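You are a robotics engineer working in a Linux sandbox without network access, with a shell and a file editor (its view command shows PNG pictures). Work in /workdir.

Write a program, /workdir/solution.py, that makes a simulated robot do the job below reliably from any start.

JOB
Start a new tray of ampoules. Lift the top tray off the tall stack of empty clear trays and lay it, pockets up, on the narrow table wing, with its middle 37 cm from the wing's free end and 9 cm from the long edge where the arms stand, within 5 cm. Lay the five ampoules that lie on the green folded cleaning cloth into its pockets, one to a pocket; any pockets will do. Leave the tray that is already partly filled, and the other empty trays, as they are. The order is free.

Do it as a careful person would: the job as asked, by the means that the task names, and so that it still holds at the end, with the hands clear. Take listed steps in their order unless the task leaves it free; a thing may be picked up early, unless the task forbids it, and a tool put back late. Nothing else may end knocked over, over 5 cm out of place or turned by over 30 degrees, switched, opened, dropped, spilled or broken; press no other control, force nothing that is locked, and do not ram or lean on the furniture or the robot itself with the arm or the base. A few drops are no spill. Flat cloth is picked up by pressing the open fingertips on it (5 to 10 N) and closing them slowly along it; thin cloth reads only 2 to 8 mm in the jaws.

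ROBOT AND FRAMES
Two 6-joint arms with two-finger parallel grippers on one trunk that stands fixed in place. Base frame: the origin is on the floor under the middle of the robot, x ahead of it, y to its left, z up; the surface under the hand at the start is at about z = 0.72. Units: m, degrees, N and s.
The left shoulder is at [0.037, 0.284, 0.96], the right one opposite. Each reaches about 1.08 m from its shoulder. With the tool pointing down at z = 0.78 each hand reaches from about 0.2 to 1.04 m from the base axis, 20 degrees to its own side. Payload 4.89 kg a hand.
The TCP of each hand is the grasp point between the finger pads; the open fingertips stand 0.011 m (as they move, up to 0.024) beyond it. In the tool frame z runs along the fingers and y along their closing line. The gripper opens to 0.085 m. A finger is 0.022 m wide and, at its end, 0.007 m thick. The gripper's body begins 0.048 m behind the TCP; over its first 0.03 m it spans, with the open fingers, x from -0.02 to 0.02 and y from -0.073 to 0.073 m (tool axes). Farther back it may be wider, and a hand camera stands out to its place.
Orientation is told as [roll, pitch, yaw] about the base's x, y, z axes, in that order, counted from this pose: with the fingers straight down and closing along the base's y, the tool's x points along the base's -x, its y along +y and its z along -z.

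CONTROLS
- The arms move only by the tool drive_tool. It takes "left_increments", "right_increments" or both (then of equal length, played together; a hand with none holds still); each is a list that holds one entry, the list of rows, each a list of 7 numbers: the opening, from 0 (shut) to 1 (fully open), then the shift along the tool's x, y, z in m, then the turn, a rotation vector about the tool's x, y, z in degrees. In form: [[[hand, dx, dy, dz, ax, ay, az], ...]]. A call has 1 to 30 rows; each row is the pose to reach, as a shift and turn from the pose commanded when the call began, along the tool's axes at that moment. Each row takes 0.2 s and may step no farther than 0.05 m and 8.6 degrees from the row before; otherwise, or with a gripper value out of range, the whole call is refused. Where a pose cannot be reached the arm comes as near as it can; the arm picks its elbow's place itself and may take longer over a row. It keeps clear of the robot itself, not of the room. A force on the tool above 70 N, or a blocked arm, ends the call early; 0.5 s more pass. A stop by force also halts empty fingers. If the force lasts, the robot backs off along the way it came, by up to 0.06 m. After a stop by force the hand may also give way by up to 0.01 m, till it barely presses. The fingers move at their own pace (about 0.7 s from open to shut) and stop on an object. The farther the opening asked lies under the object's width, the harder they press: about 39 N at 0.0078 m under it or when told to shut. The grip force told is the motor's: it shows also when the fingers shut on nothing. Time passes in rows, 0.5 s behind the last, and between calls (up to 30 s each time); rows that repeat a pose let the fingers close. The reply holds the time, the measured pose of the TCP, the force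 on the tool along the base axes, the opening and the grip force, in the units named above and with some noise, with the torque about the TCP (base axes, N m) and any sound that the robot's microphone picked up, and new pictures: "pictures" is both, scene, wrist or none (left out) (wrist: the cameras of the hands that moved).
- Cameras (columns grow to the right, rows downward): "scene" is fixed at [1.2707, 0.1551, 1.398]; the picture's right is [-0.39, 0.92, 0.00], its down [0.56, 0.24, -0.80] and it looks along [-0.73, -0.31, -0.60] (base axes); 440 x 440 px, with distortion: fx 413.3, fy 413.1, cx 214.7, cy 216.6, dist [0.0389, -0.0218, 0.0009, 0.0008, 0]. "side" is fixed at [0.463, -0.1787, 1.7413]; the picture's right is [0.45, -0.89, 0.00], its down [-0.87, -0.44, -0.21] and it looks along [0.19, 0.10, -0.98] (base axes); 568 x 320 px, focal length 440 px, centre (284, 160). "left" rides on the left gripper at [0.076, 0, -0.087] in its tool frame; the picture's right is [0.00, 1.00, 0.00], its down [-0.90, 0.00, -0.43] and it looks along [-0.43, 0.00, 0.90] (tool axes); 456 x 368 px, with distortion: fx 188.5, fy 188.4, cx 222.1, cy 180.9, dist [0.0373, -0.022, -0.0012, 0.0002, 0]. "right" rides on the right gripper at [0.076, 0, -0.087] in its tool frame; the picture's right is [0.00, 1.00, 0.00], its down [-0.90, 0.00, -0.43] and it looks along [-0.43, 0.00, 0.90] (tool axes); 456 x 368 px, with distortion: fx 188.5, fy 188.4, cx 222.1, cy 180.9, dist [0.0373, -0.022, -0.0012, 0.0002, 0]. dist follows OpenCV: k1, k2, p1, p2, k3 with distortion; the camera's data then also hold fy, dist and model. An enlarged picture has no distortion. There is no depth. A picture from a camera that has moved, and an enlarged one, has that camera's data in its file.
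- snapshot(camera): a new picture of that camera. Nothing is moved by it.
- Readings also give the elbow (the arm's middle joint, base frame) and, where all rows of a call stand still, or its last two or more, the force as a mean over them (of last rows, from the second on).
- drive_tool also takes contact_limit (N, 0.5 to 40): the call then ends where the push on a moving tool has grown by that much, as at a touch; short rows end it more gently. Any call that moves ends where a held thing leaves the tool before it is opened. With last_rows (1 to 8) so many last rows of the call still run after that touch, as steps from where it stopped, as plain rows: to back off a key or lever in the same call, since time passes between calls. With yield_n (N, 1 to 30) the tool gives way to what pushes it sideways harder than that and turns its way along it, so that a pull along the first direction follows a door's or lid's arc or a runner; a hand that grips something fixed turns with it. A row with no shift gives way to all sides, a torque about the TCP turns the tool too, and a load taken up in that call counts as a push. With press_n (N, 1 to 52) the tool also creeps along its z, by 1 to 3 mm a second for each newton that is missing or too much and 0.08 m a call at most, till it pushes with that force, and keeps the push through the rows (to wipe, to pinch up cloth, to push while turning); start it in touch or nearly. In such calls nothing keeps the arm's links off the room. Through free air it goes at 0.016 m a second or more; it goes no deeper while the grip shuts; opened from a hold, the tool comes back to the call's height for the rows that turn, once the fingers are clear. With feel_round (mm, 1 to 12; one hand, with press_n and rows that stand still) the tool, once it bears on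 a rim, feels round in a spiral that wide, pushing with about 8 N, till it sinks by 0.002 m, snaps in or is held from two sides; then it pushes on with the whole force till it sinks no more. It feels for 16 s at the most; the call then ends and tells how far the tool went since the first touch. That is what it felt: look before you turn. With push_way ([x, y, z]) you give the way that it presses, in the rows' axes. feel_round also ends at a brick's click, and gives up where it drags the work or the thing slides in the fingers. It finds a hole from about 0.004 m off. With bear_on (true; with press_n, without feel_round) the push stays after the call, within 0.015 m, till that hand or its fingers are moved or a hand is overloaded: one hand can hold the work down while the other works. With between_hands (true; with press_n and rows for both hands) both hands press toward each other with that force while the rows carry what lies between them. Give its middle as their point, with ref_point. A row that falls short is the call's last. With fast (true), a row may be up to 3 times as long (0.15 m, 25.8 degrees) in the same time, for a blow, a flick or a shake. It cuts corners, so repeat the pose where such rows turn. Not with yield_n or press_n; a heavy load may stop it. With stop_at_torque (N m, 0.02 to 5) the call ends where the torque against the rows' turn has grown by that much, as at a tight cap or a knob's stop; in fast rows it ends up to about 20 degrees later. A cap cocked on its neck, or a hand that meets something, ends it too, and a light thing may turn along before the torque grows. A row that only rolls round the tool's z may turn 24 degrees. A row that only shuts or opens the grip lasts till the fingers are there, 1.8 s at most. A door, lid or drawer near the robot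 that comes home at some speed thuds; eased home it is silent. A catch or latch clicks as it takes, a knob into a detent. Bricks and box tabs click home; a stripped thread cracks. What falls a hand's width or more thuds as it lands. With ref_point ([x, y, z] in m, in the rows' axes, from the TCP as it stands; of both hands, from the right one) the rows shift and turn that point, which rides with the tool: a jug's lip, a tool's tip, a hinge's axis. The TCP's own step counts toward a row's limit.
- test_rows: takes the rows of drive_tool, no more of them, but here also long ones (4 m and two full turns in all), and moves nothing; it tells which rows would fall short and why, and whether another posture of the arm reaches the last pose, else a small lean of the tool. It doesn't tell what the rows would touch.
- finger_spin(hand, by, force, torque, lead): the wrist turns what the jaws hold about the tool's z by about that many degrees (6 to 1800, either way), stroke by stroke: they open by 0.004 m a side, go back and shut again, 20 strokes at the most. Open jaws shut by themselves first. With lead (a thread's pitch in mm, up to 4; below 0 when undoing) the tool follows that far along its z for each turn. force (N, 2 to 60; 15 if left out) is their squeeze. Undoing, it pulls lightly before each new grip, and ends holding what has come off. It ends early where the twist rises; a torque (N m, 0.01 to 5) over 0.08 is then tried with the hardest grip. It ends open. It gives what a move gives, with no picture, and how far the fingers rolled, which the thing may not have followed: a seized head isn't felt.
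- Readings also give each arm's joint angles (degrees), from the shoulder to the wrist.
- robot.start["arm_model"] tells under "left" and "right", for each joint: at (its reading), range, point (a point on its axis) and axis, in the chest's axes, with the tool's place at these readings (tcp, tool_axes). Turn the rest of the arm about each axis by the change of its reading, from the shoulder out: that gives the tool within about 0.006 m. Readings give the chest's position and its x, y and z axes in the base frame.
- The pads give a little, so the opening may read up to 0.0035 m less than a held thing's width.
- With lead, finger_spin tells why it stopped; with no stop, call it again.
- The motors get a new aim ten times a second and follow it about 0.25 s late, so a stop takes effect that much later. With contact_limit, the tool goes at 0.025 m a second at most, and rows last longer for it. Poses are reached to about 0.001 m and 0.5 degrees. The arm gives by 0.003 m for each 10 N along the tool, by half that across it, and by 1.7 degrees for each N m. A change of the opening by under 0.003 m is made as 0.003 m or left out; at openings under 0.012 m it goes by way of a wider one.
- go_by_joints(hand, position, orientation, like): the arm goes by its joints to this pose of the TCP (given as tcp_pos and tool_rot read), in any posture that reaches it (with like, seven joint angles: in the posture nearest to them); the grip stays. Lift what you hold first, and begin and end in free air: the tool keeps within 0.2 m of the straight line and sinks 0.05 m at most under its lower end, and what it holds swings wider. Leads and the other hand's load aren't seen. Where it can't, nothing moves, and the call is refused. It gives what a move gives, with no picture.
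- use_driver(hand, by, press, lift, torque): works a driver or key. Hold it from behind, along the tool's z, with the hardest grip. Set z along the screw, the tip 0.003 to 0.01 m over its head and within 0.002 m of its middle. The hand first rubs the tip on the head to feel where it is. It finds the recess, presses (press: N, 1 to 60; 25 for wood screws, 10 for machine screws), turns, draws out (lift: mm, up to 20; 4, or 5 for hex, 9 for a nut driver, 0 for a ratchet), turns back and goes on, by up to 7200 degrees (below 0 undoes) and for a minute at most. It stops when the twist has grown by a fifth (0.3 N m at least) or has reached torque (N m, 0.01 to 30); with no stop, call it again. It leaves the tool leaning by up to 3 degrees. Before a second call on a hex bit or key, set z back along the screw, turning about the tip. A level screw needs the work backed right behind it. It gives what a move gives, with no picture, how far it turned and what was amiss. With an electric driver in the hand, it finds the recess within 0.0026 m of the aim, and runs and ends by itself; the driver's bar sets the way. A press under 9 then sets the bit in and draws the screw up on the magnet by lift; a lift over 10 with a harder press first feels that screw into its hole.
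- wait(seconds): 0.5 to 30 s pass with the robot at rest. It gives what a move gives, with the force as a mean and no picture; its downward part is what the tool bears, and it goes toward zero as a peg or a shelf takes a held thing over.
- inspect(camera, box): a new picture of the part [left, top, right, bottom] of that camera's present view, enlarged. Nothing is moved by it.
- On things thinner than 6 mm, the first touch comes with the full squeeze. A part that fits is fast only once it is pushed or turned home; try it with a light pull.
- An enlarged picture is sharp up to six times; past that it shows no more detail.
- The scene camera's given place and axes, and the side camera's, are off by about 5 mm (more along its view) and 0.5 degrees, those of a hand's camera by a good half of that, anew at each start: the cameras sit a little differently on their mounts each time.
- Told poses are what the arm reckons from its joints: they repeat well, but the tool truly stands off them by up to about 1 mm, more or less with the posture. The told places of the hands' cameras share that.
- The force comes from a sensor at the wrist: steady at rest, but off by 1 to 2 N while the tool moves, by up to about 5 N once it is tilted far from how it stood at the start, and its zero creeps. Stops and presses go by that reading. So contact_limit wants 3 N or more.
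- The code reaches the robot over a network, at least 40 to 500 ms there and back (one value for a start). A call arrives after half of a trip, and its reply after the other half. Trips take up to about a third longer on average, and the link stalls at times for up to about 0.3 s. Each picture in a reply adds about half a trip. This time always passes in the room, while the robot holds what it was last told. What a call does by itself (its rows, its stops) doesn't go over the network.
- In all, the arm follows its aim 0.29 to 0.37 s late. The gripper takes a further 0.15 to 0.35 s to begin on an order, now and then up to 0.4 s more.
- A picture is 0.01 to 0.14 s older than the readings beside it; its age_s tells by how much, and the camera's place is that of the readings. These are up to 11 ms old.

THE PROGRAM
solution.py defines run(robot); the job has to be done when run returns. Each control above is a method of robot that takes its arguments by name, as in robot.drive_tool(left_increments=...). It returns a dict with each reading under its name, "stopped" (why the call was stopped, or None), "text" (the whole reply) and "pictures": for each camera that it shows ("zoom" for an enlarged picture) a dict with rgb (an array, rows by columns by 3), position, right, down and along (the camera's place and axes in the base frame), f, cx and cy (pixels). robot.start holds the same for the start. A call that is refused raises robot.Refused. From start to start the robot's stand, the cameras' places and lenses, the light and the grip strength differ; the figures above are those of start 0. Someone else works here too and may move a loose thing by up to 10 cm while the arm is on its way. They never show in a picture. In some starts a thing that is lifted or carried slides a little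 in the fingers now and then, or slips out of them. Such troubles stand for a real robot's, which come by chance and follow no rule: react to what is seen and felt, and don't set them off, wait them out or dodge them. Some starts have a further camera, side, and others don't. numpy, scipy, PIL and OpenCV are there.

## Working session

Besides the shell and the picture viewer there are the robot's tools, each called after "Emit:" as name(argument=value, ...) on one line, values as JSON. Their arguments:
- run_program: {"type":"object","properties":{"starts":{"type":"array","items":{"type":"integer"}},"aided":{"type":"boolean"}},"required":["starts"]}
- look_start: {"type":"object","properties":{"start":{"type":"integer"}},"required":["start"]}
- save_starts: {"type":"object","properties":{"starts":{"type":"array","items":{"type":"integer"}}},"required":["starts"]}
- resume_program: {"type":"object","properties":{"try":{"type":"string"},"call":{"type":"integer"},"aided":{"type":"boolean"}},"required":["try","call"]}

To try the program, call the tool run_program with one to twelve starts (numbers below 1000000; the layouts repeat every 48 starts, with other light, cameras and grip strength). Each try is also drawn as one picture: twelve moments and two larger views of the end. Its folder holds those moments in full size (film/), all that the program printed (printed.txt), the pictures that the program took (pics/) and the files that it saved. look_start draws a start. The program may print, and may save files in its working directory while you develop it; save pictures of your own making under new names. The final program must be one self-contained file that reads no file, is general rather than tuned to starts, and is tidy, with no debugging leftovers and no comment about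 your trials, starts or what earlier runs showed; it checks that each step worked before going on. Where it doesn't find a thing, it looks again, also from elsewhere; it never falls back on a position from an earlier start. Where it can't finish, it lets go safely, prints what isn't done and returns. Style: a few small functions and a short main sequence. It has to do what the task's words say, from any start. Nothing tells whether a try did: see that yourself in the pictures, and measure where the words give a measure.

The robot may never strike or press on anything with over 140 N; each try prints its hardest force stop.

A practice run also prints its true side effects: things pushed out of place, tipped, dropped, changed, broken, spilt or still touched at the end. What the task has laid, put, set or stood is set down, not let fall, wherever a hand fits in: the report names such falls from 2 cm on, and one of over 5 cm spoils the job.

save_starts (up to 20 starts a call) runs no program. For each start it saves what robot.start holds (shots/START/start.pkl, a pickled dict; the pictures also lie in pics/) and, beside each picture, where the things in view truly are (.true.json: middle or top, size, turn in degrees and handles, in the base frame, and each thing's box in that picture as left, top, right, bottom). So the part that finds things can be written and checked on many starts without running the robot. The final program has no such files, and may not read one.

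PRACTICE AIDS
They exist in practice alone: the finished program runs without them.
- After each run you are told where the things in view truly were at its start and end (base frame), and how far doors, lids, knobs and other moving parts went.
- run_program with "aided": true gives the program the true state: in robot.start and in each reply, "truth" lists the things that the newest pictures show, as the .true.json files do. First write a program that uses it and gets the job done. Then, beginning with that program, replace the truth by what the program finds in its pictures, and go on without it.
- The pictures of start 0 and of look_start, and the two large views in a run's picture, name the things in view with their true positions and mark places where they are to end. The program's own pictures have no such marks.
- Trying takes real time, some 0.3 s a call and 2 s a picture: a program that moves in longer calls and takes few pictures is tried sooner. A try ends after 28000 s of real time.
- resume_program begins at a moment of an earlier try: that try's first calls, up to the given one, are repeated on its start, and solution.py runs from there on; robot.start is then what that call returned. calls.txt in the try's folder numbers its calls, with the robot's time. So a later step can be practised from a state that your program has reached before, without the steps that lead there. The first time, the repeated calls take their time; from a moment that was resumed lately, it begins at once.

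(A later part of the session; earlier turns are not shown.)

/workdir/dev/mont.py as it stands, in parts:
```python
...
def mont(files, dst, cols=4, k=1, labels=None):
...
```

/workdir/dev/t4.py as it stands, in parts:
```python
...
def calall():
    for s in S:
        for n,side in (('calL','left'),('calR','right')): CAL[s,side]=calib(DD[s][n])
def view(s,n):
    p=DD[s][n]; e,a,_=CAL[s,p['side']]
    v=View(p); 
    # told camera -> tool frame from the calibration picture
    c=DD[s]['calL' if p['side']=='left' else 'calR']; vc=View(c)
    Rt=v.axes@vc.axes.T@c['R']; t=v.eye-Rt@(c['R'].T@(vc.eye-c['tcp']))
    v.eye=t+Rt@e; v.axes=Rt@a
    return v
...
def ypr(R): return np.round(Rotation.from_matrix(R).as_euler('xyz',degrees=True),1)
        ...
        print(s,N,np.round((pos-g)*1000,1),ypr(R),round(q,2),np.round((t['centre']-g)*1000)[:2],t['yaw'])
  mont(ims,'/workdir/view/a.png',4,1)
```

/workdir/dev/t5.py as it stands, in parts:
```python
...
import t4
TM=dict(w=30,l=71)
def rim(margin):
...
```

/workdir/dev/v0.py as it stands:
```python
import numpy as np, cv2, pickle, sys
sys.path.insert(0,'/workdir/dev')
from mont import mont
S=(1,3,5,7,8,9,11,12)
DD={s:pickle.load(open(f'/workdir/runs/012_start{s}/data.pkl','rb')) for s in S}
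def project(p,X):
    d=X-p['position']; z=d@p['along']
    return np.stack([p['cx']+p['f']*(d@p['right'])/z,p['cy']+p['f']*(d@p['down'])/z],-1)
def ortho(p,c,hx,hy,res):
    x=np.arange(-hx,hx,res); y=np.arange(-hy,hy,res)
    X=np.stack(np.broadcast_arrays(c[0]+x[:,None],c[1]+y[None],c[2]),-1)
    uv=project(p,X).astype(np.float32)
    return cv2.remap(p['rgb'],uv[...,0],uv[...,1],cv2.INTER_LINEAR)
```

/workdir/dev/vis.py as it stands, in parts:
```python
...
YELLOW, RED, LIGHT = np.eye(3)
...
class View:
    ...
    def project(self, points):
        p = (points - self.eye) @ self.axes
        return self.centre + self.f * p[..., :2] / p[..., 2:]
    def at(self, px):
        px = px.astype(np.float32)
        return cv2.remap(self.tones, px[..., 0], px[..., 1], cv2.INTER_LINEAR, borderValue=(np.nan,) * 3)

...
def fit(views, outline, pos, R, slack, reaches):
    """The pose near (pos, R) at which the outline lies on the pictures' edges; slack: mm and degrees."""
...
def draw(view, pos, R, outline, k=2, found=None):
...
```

```bash
cd /workdir/dev; cat > t6.py <<'E'
from t4 import *
calall()
A = [(-54, 125), (-54, 260), (6, 190), (-54, 170)]
def orth(v,c,hx,hy,res):
    x=np.arange(-hx,hx,res); y=np.arange(-hy,hy,res)
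    X=np.stack(np.broadcast_arrays(c[0]+x[:,None],c[1]+y[None],c[2]),-1)
    uv=v.project(X).astype(np.float32)
    return cv2.remap(v.rgb,uv[...,0],uv[...,1],cv2.INTER_CUBIC)[...,::-1].copy(), v.at(uv)
ims=[]
for s,n,k,dz in ((3,'amp3a',3,0),(3,'amp3b',3,0),(3,'amp3a',3,5.25),(3,'amp3b',3,5.25),(7,'amp3b',3,5.25),(9,'amp3a',3,5.25)):
    v=view(s,n); c=DD[s]['o']+[A[k][0]/1000,A[k][1]/1000,0.0252+dz/1000]
    im,t=orth(v,c,0.03,0.008,0.00008)
    for mm in range(-30,31,1):
        r=int((mm+30)/0.08); cv2.line(im,(0,r),(14 if mm%5==0 else 6,r),(255,255,255),1)
        if mm%5==0: cv2.putText(im,str(mm),(15,r+4),0,0.4,(0,255,255),1)
    ims.append(im)
    if dz and n=='amp3b' or s==9:
        for i in range(2): ims.append(cv2.cvtColor(np.clip(t[...,i]*100+110,0,255).astype(np.uint8),cv2.COLOR_GRAY2BGR))
mont(ims[:8]+ims[8:],'/workdir/view/a.png',6,1)
E
python t6.py
```

```text
/workdir/dev/t6.py:18: RuntimeWarning: invalid value encountered in cast
  for i in range(2): ims.append(cv2.cvtColor(np.clip(t[...,i]*100+110,0,255).astype(np.uint8),cv2.COLOR_GRAY2BGR))
```

View /workdir/view/a.png

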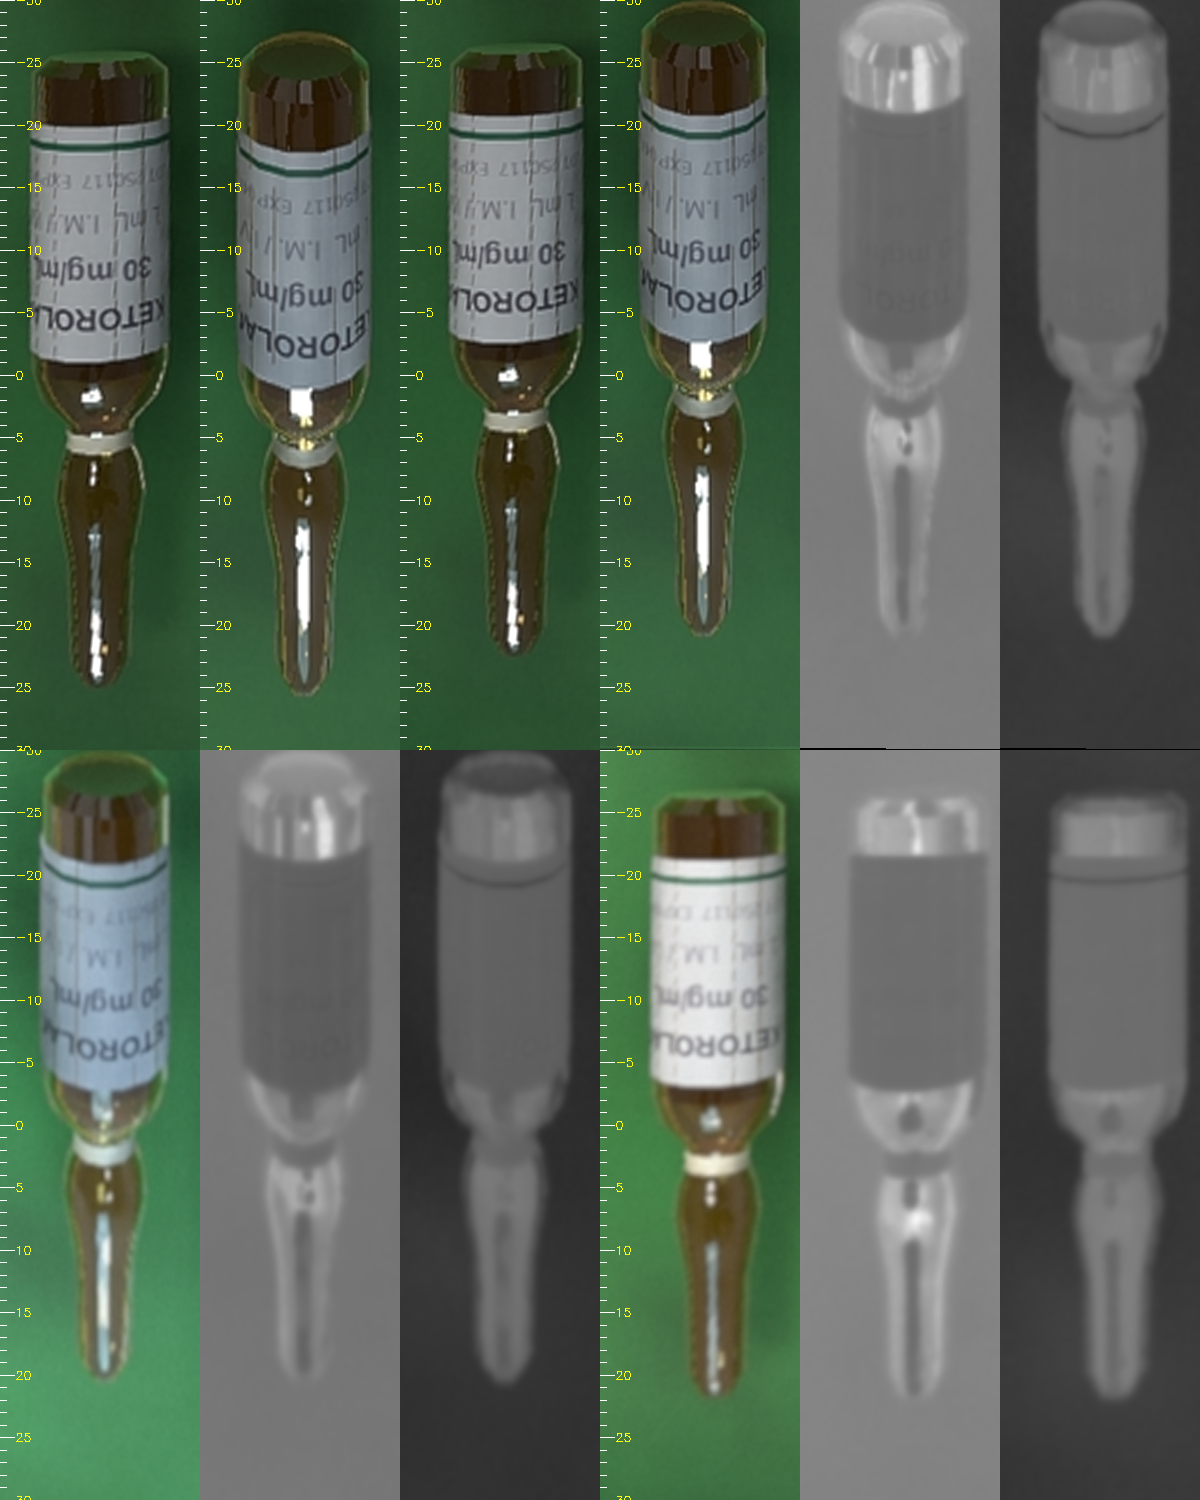

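```bash
cd /workdir/dev; cat > t7.py <<'E'
from t4 import *
np.set_printoptions(linewidth=200,suppress=True)
AM=dict(a=-21.1,b=-2.8,r=5.35,n=2.35,tip=25)
def ampoule(eye,sides=True):
    up=np.array([0,eye[1],eye[2]])/np.hypot(eye[1],eye[2]); side=np.cross(up,[1,0,0])
    def at(x,r,deg): return [x,0,0]+r*(np.cos(np.radians(deg))*up+np.sin(np.radians(deg))*side)
    L=[]
    for d in (-50,-25,0,25):
        L+=[(at(AM['a'],AM['r'],d),at(AM['a'],AM['r'],d+25),YELLOW),(at(AM['b'],AM['r'],d+25),at(AM['b'],AM['r'],d),YELLOW)]
    if sides: L+=[(at(-20,AM['r'],88),at(-4,AM['r'],88),YELLOW-RED),(at(-4,AM['r'],-88),at(-20,AM['r'],-88),YELLOW-RED)]
    L+=[(at(13,AM['n']+.2,90),at(22,AM['n']-.1,90),-RED),(at(22,AM['n']-.1,-90),at(13,AM['n']+.2,-90),-RED)]
    L+=[(at(AM['tip'],1,90),at(AM['tip'],1,-90),-RED)]
    return L
A = [(-54, 125), (-54, 260), (6, 190), (-54, 170)]
if __name__=='__main__':
  calall(); ims=[]; out={}
  for s in S:
    for k in range(4):
      c=DD[s]['o']+[A[k][0]/1000,A[k][1]/1000,0.0252]
      for N in ('ab','a','b'):
        V=[view(s,f'amp{k}{n}') for n in N]
        pos,R,q=fit(V,ampoule,c+[.001,-.001,.002],np.eye(3),[5,5,10,.1,5,10],[3,2,1,1])
        out.setdefault(N,[]).append([*((pos-c)*1000),*ypr(R)[1:],q])
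        if N=='ab' and k==s%4: ims+=[draw(v,pos,R,ampoule,1,f)[40:360,130:330] for v,f in zip(V,fit.last[0])]
  for k,v in out.items(): print(f'{k:14}',np.round(np.mean(v,0),2),np.round(np.std(v,0),2))
  print(np.round(np.array(out['ab']).reshape(8,4,-1).mean(1),2)); print(np.round(np.array(out['ab']).reshape(8,4,-1).mean(0),2))
  mont(ims,'/workdir/view/a.png',8,1.2)
E
python t7.py
```

```text
ab             [-0.12 -0.03  0.59 -0.15  0.01  0.97] [0.24 0.42 0.44 0.3  0.13 0.02]
a              [-1.2   0.78  3.9   3.68 -0.96  1.  ] [0.36 0.51 0.9  0.56 0.18 0.01]
b              [-1.4  -0.04  2.34  0.64  0.04  0.98] [0.55 0.41 0.56 0.48 0.14 0.02]
[[ 0.13 -0.44  0.76 -0.12  0.05  0.96]
 [ 0.09  0.28  0.61 -0.2   0.05  0.99]
 [-0.34 -0.02  0.73 -0.18 -0.02  0.98]
 [-0.07  0.63  0.33  0.05 -0.08  0.95]
 [-0.28 -0.09  0.96  0.02  0.02  0.99]
 [-0.24  0.06  0.06 -0.5  -0.08  0.96]
 [-0.36  0.16  1.04 -0.12 -0.02  0.98]
 [ 0.09 -0.79  0.25 -0.12  0.12  0.97]]
[[-0.08 -0.    0.58 -0.36 -0.03  0.99]
 [-0.13  0.03  0.75 -0.26  0.12  0.97]
 [-0.16 -0.04  0.46  0.22 -0.13  0.96]
 [-0.12 -0.09  0.57 -0.19  0.05  0.98]]
```

View /workdir/view/a.png

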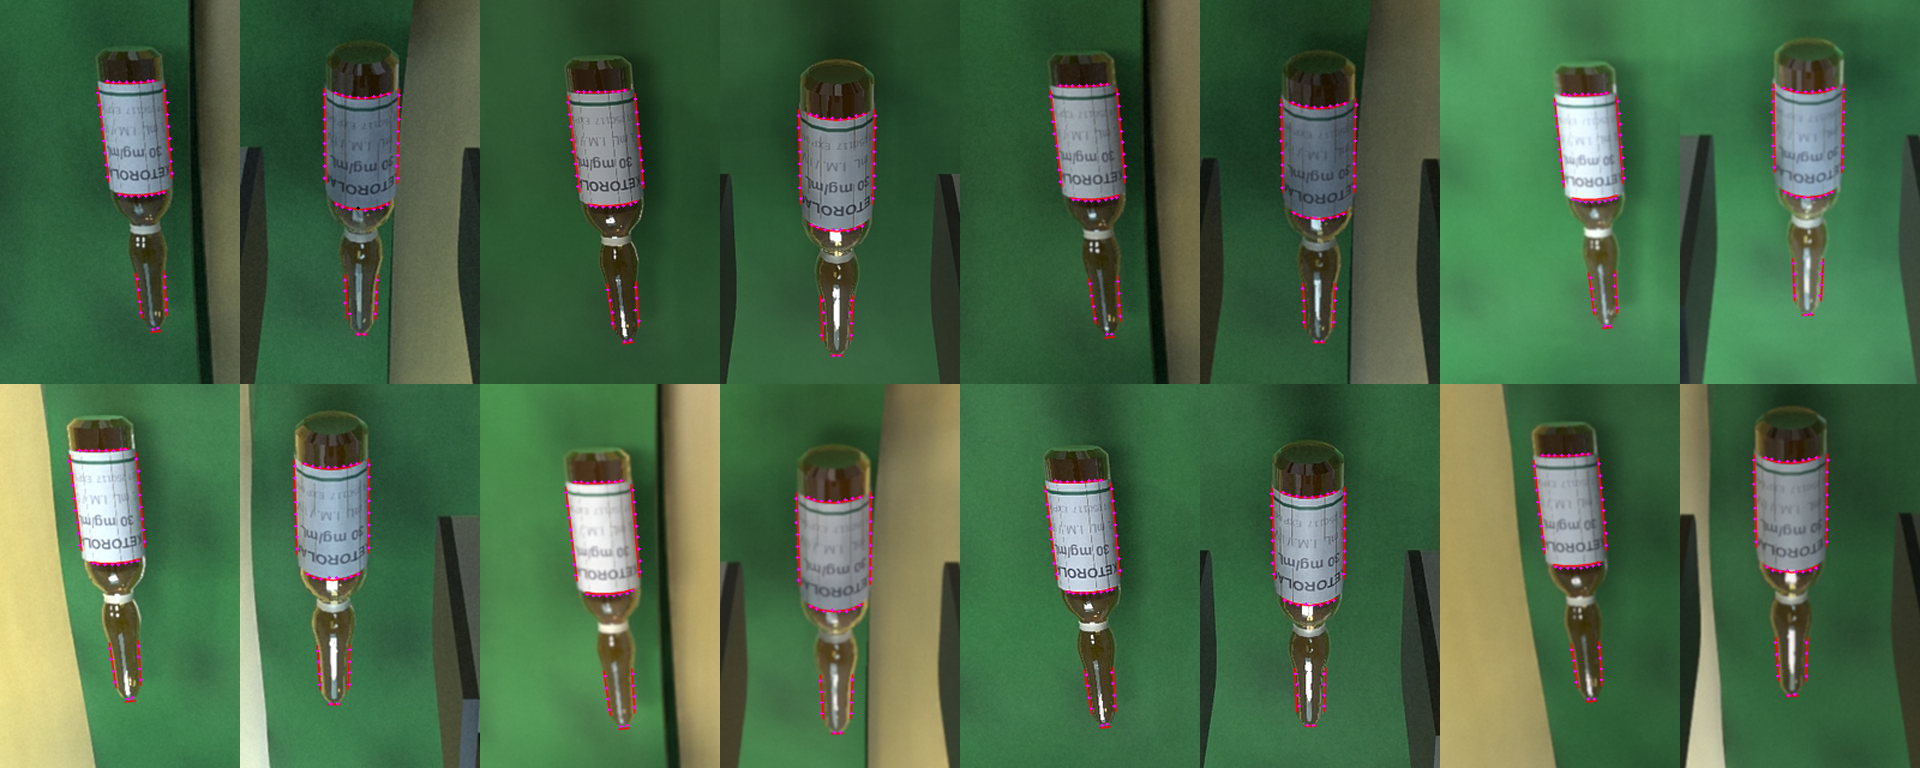

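```bash
cd /workdir/dev; cat > t8.py <<'E'
from t7 import *
calall()
def ev():
  out={}
  for s in S:
    for k in (0,3):
      c=DD[s]['o']+[A[k][0]/1000,A[k][1]/1000,0.0252]
      for N in ('ab','a','b'):
        V=[view(s,f'amp{k}{n}') for n in N]
        pos,R,q=fit(V,ampoule,c+[.001,-.001,.002],np.eye(3),[5,5,10,.1,5,10],[3,2,1,1])
        out.setdefault(N,[]).append([*((pos-c)*1000),*ypr(R)[1:],q])
        if N=='ab': out.setdefault('m',[]).append(fit.last[1])
  m=np.mean([x for x in out.pop('m') if len(x)==len(fit.last[1])*2],0); print(np.round(m,2))
  for k,v in out.items(): print(f'{k:14}',np.round(np.mean(v,0),2),np.round(np.std(v,0),2))
AM.update(a=-21.2,b=-2.7,r=5.5,n=2.45,tip=25); ev()
ims=[]
for s in S[1:]:
    g=DD[s]['o']+[-.11,-.04,.007]
    V=[view(s,n) for n in ('end0','end1')]
    tp,tR,q=fit(V,rim(-9),g,np.eye(3),[10,10,10,5,5,10],[4,2,1,1])
    T=sorted([t for t in DD[s]['end0']['truth'] if t['name']=='ampoule' and abs(t['centre'][0]-g[0])<.02 and abs(t['centre'][1]-g[1])<.08],key=lambda t:t['centre'][1])
    im=[v.rgb for v in V]
    for t in T:
        c=np.array(t['centre'])
        pos,R,q=fit(V,ampoule,c+[.001,-.001,.001],np.eye(3),[5,5,10,.1,5,10],[3,2,1,1])
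        print(s,np.round((pos-tp)@tR*1000,1),ypr(R)[1:],round(q,2),'truth',np.round((c-g)*1000),t['foot_top_z'])
        for v,f in zip(V,fit.last[0]):
            if s in (3,7): ims.append(draw(v,pos,R,ampoule,3,f)[int(v.project(pos)[1]*3)-250:,max(0,int(v.project(pos)[0]*3)-100):][:500,:200])
mont(ims,'/workdir/view/a.png',8,1.2)
E
python t8.py
```

```text
[-0.03 -0.05 -0.16 -0.1  -0.06 -0.1  -0.2  -0.18 -0.06 -0.02 -0.16 -0.19  0.01  0.04 -0.09 -0.14  0.05  0.01  0.02  0.01  0.01  0.01  0.01  0.01 -0.03 -0.05 -0.06 -0.06 -0.06 -0.06 -0.05 -0.    0.14
  0.09  0.07  0.09  0.02  0.06  0.08  0.05  0.45  0.44 -0.03 -0.09 -0.05  0.07 -0.07 -0.06  0.1  -0.01 -0.05 -0.11 -0.06  0.03 -0.08  0.   -0.05 -0.04  0.03 -0.01  0.    0.01  0.01  0.01  0.02  0.05
  0.1   0.07  0.06  0.06  0.05  0.05  0.05  0.09  0.16  0.14  0.07  0.01  0.13  0.2   0.24  0.15 -0.03 -0.02]
ab             [ 0.01 -0.09  0.26 -0.27 -0.    0.98] [0.24 0.43 0.47 0.24 0.09 0.01]
a              [-0.45  0.13  1.32  1.96 -0.54  1.  ] [0.37 0.53 0.8  0.62 0.21 0.  ]
b              [ 0.4  -0.06 -0.31 -0.72  0.04  0.99] [0.53 0.42 0.55 0.39 0.11 0.01]
3 [ -0.2 -57.8   1.3] [-0.2 -0.4] 0.67 truth [  1. -58.  -1.] [0.721, 0.732]
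3 [  0.7 -33.4   1.2] [-0.2  2.9] 0.68 truth [  1. -33.  -1.] [0.721, 0.732]
3 [-2.2 -6.4  2.9] [10.6  1.2] 0.68 truth [-2. -6.  1.] [0.718, 0.738]
3 [ 0.7 18.3  1.1] [-0.8  3.2] 0.64 truth [ 1. 19. -1.] [0.721, 0.732]
5 [  1.3 -58.5   0.7] [-0.8  0.1] 0.69 truth [  1. -59.  -1.] [0.719, 0.734]
5 [ -0.4 -33.3   1. ] [-1.1  3.3] 0.61 truth [ -1. -33.  -1.] [0.719, 0.734]
5 [-1.8 -6.9  2.6] [6.6 1.3] 0.68 truth [-2. -7.  1.] [0.718, 0.738]
5 [ 1.  18.7  0.4] [-1.2  4.1] 0.53 truth [ 1. 19. -1.] [0.721, 0.732]
7 [ -0.8 -58.7   0.4] [0.3 0.2] 0.57 truth [  0. -58.  -1.] [0.72, 0.733]
7 [  1.4 -33.8  -0.3] [0.1 2.9] 0.63 truth [  2. -32.  -1.] [0.72, 0.733]
7 [-0.7 -7.3  2.4] [4.9 1.5] 0.52 truth [-1. -6.  1.] [0.718, 0.738]
7 [ 0.  18.1  0.8] [-1.5  2.9] 0.56 truth [ 0. 20. -1.] [0.719, 0.734]
8 [ -0.2 -58.    0.8] [-0.1 -0.3] 0.65 truth [  0. -59.  -1.] [0.721, 0.732]
8 [  1.3 -33.5   0.8] [0.6 2.4] 0.65 truth [  1. -33.  -1.] [0.72, 0.732]
8 [-0.7 -6.6  3.3] [2.2 3. ] 0.57 truth [-2. -7.  1.] [0.718, 0.738]
8 [ 0.8 18.4  0.5] [-0.5  3.2] 0.59 truth [ 1. 19. -1.] [0.721, 0.732]
9 [ -1.  -58.5   0.7] [-0.8 -0.6] 0.58 truth [  0. -59.  -1.] [0.721, 0.732]
9 [  1.3 -33.6   0.3] [-0.4  3. ] 0.58 truth [  2. -33.  -1.] [0.721, 0.732]
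9 [-0.6 -6.8  3.7] [3.5 0.9] 0.49 truth [-1. -7.  1.] [0.718, 0.738]
9 [ 0.8 18.4  0.6] [-1.4  3.6] 0.61 truth [ 1. 19. -1.] [0.721, 0.732]
11 [ -0.4 -58.3   0.8] [ 0.4 -0.7] 0.72 truth [ -1. -59.  -1.] [0.721, 0.732]
11 [ -0.9 -33.5   0.7] [0.4 2.5] 0.72 truth [ -1. -33.  -1.] [0.72, 0.733]
11 [-1.5 -6.9  2.1] [10.1  0.6] 0.72 truth [-2. -7.  1.] [0.718, 0.738]
11 [ 1.4 18.3  0.5] [-0.   3.3] 0.65 truth [ 1. 19. -1.] [0.721, 0.732]
12 [ -0.7 -58.4   0.8] [ 0.7 -0.1] 0.6 truth [ -1. -58.  -1.] [0.721, 0.732]
12 [  0.2 -33.6   0.6] [-0.4  2.5] 0.59 truth [  0. -32.  -1.] [0.721, 0.732]
12 [-0.8 -5.4  0.5] [ 0.  -2.9] 0.59 truth [-1. -6. -1.] [0.721, 0.732]
12 [ 1.1 20.6  0.5] [ 0.1 -2.1] 0.62 truth [ 1. 20. -1.] [0.721, 0.732]
```

View /workdir/view/a.png

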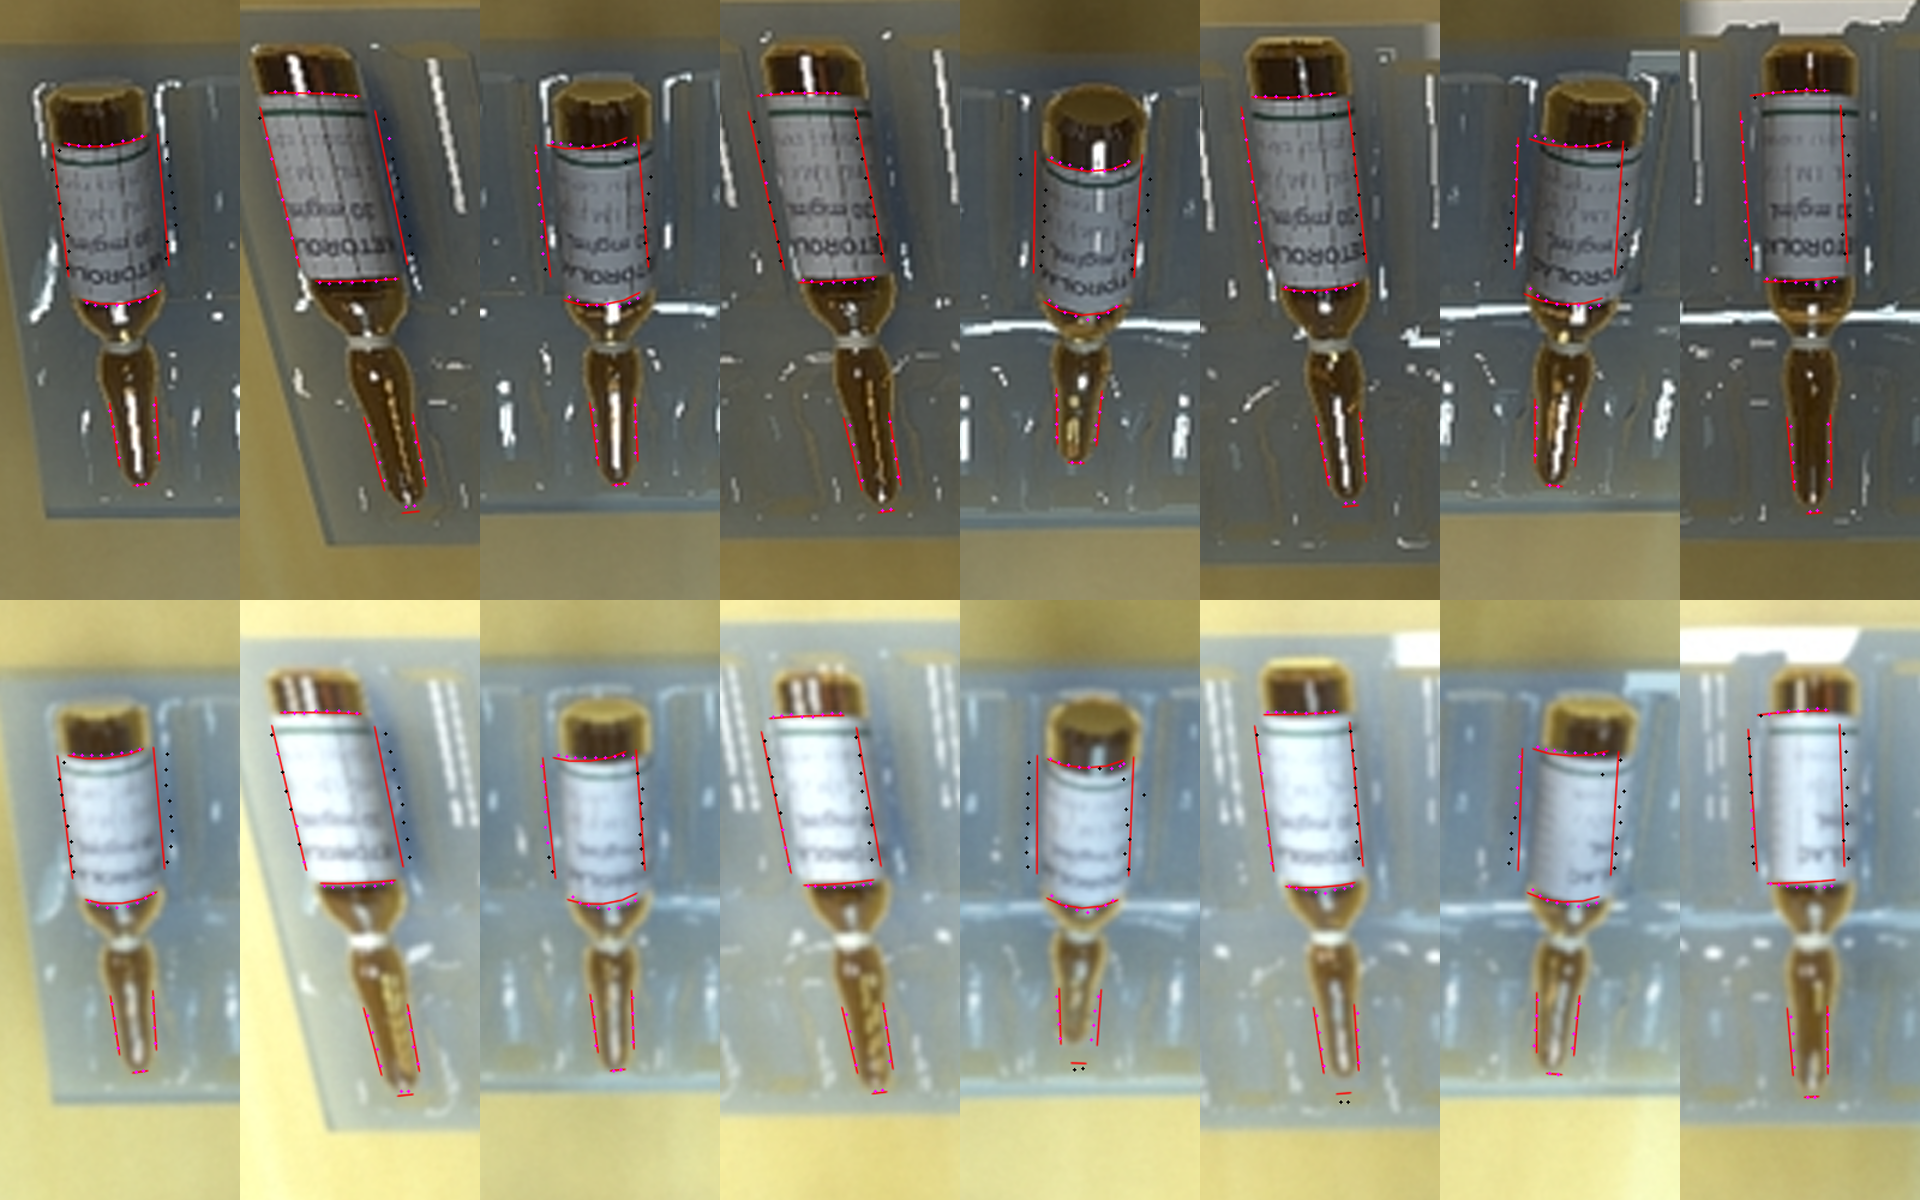

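```bash
cd /workdir/dev; cat > t9.py <<'E'
from t5b import *
AMBER=RED+YELLOW/2
AM=dict(a=-21.2,b=-2.7,r=5.5,cap=5.2,n=2.4,bulb=3.3,tip=24.7)
def ampoule(eye):
    up=np.array([0,eye[1],eye[2]])/np.hypot(eye[1],eye[2]); side=np.cross(up,[1,0,0])
    def at(x,r,deg): return [x,0,0]+r*(np.cos(np.radians(deg))*up+np.sin(np.radians(deg))*side)
    L=[]
    for d in (-50,-25,0,25):
        L+=[(at(AM['a'],AM['r'],d),at(AM['a'],AM['r'],d+25),YELLOW),(at(AM['b'],AM['r'],d+25),at(AM['b'],AM['r'],d),YELLOW)]
    for a,b,tone in (((-24,AM['cap']),(-22,AM['cap']),-AMBER),((-20,AM['r']),(-4,AM['r']),-RED),((8,AM['bulb']),(13,AM['n']+.2),-AMBER),((13,AM['n']+.2),(22,AM['n']-.1),-AMBER)):
        L+=[(at(*a,90),at(*b,90),tone),(at(*b,-90),at(*a,-90),tone)]
    L+=[(at(AM['tip'],1,90),at(AM['tip'],1,-90),-AMBER)]
    return L
A = [(-54, 125), (-54, 260), (6, 190), (-54, 170)]
if __name__=='__main__':
  calall(); out={}
  for s in S:
    for k in (0,3):
      c=DD[s]['o']+[A[k][0]/1000,A[k][1]/1000,0.0252]
      for N in ('ab',):
        V=[view(s,f'amp{k}{n}') for n in N]
        pos,R,q=fit(V,ampoule,c+[.001,-.001,.002],np.eye(3),[5,5,10,.1,5,10],[3,2,1,1])
        out.setdefault(N,[]).append([*((pos-c)*1000),*ypr(R)[1:],q])
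  for k,v in out.items(): print(f'{k:14}',np.round(np.mean(v,0),2),np.round(np.std(v,0),2))
  ims=[]; seat=[]; per=[]; H=[]
  for s in S[1:]:
    g=DD[s]['o']+[-.11,-.04,.007]
    V=[view(s,n) for n in ('end0','end1')]
    tp,tR,q=fit(V,rim(-9),g,np.eye(3),[10,10,10,5,5,10],[4,2,1,1])
    T=sorted([t for t in DD[s]['end0']['truth'] if t['name']=='ampoule' and abs(t['centre'][0]-g[0])<.02 and abs(t['centre'][1]-g[1])<.08],key=lambda t:t['centre'][1])
    for t in T:
        c=np.array(t['centre'])
        pos,R,q=fit(V,ampoule,c+[.001,-.001,.001],np.eye(3),[5,5,10,.1,5,10],[3,2,1,1])
        (seat if c[2]<.727 else per).append([*((pos-tp)@tR*1000),*ypr(tR.T@R)[1:],q])
    for k in range(4):
        p=DD[s][f'hand{k}']; v=view(s,f'hand{k}'); v2=view(s,f'hover{k}')
        c=p['tcp']+[0.010,0,-0.0207]
        pos,R,q=fit([v],ampoule,c,np.eye(3),[5,.5,1,.1,3,1],[3,2,1,1]); f=fit.last[0][0]
        pos2,R2,q2=fit([v2],ampoule,c,np.eye(3),[5,.5,1,.1,3,1],[3,2,1,1])
        H.append([*((pos-c)*1000),*ypr(R)[1:],q,*((pos2-c)*1000),*ypr(R2)[1:],q2])
        if k==1: ims.append(draw(v,pos,R,ampoule,1,f)[:,140:320])
        if k==1: ims.append(draw(v2,pos2,R2,ampoule,3,fit.last[0][0])[int(v2.project(pos)[1]*3)-200:,max(0,int(v2.project(pos)[0]*3)-90):][:373,:180])
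  print('seated',np.round(np.mean(seat,0),1),np.round(np.std(seat,0),2),np.round(np.max(seat,0),1)); print(np.round(per,1)); print(np.round(np.mean(H,0),1),np.round(np.std(H,0),1),sep='\n')
  mont(ims,'/workdir/view/a.png',8,1.2)
E
sed -n '1,14p' t5.py | sed 's/w=30,l=71/w=29.6,l=70.6/' > t5b.py; tail -3 t5b.py; python t9.py
```

```text
    return f
np.set_printoptions(linewidth=200,suppress=True)
def ev():Traceback (most recent call last):
  File "/workdir/dev/t9.py", line 1, in <module>
    from t5b import *
  File "/workdir/dev/t5b.py", line 14
    def ev():
             ^
IndentationError: expected an indented block after function definition on line 14
```

View /workdir/view/a.png

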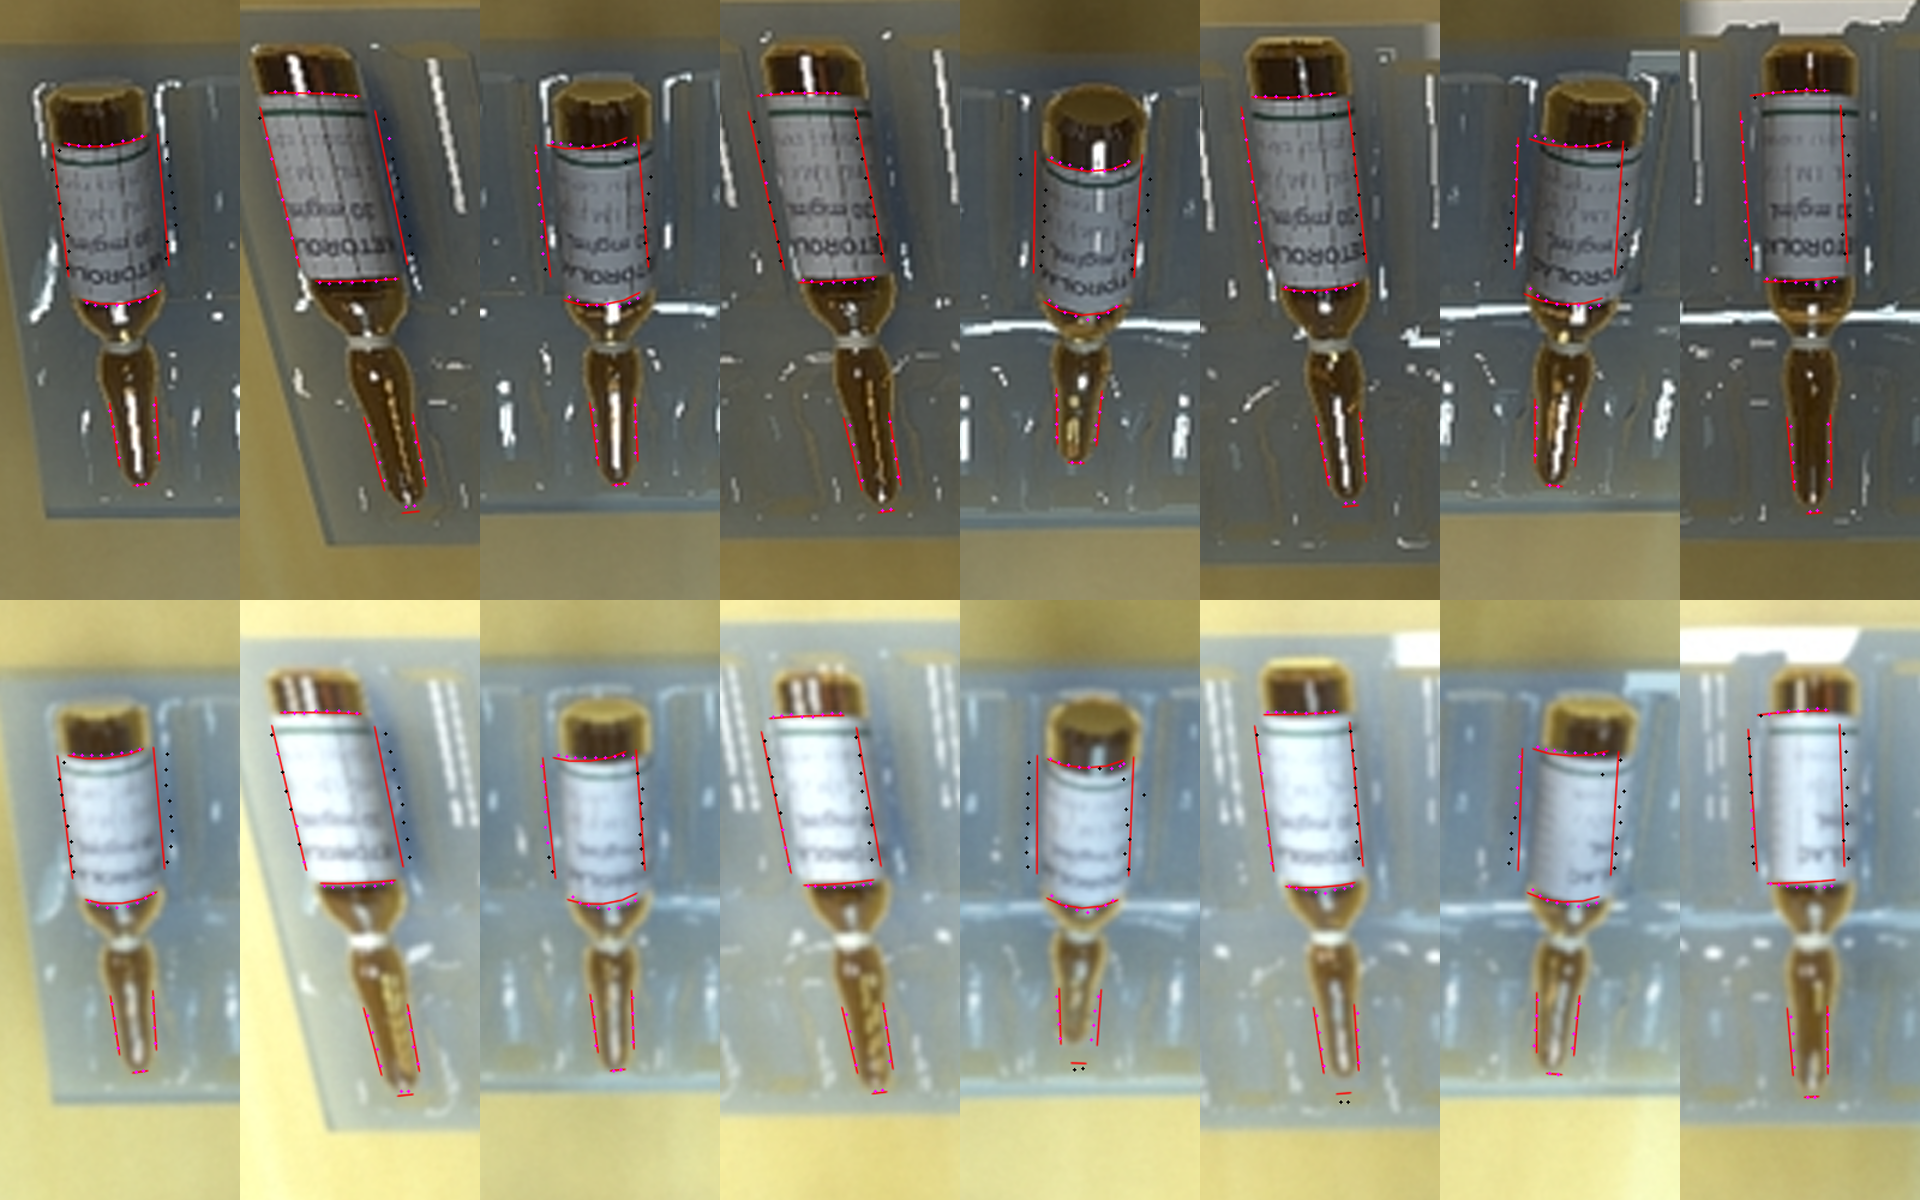

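```bash
cd /workdir/dev; sed -i '$d' t5b.py; python t9.py
```

```text
ab             [ 0.04 -0.1   0.35 -0.66 -0.11  0.99] [0.24 0.43 0.47 0.26 0.11 0.  ]
seated [  0.8 -23.    0.1  -0.6   0.1   0.8] [ 0.81 31.86  0.43  1.18  0.49  0.05] [ 1.8 19.8  0.8  2.   1.1  0.9]
[[-1.7 -6.1  2.  12.6  0.   0.8]
 [-1.6 -6.7  1.5  8.3  0.8  0.8]
 [-0.  -6.9  1.1  5.2  0.   0.6]
 [-0.8 -6.   1.7  7.8  0.2  0.8]
 [-0.  -6.5  1.6  5.   0.6  0.7]
 [-1.1 -6.6  1.1 10.2 -0.5  0.8]]
[ 0.2  0.1 -0.3  0.2  0.   0.6  0.3  0.  -0.1 -1.3  0.   0.7]
[0.5 0.2 0.1 0.4 0.2 0.1 0.4 0.2 0.1 0.6 0.1 0. ]
```

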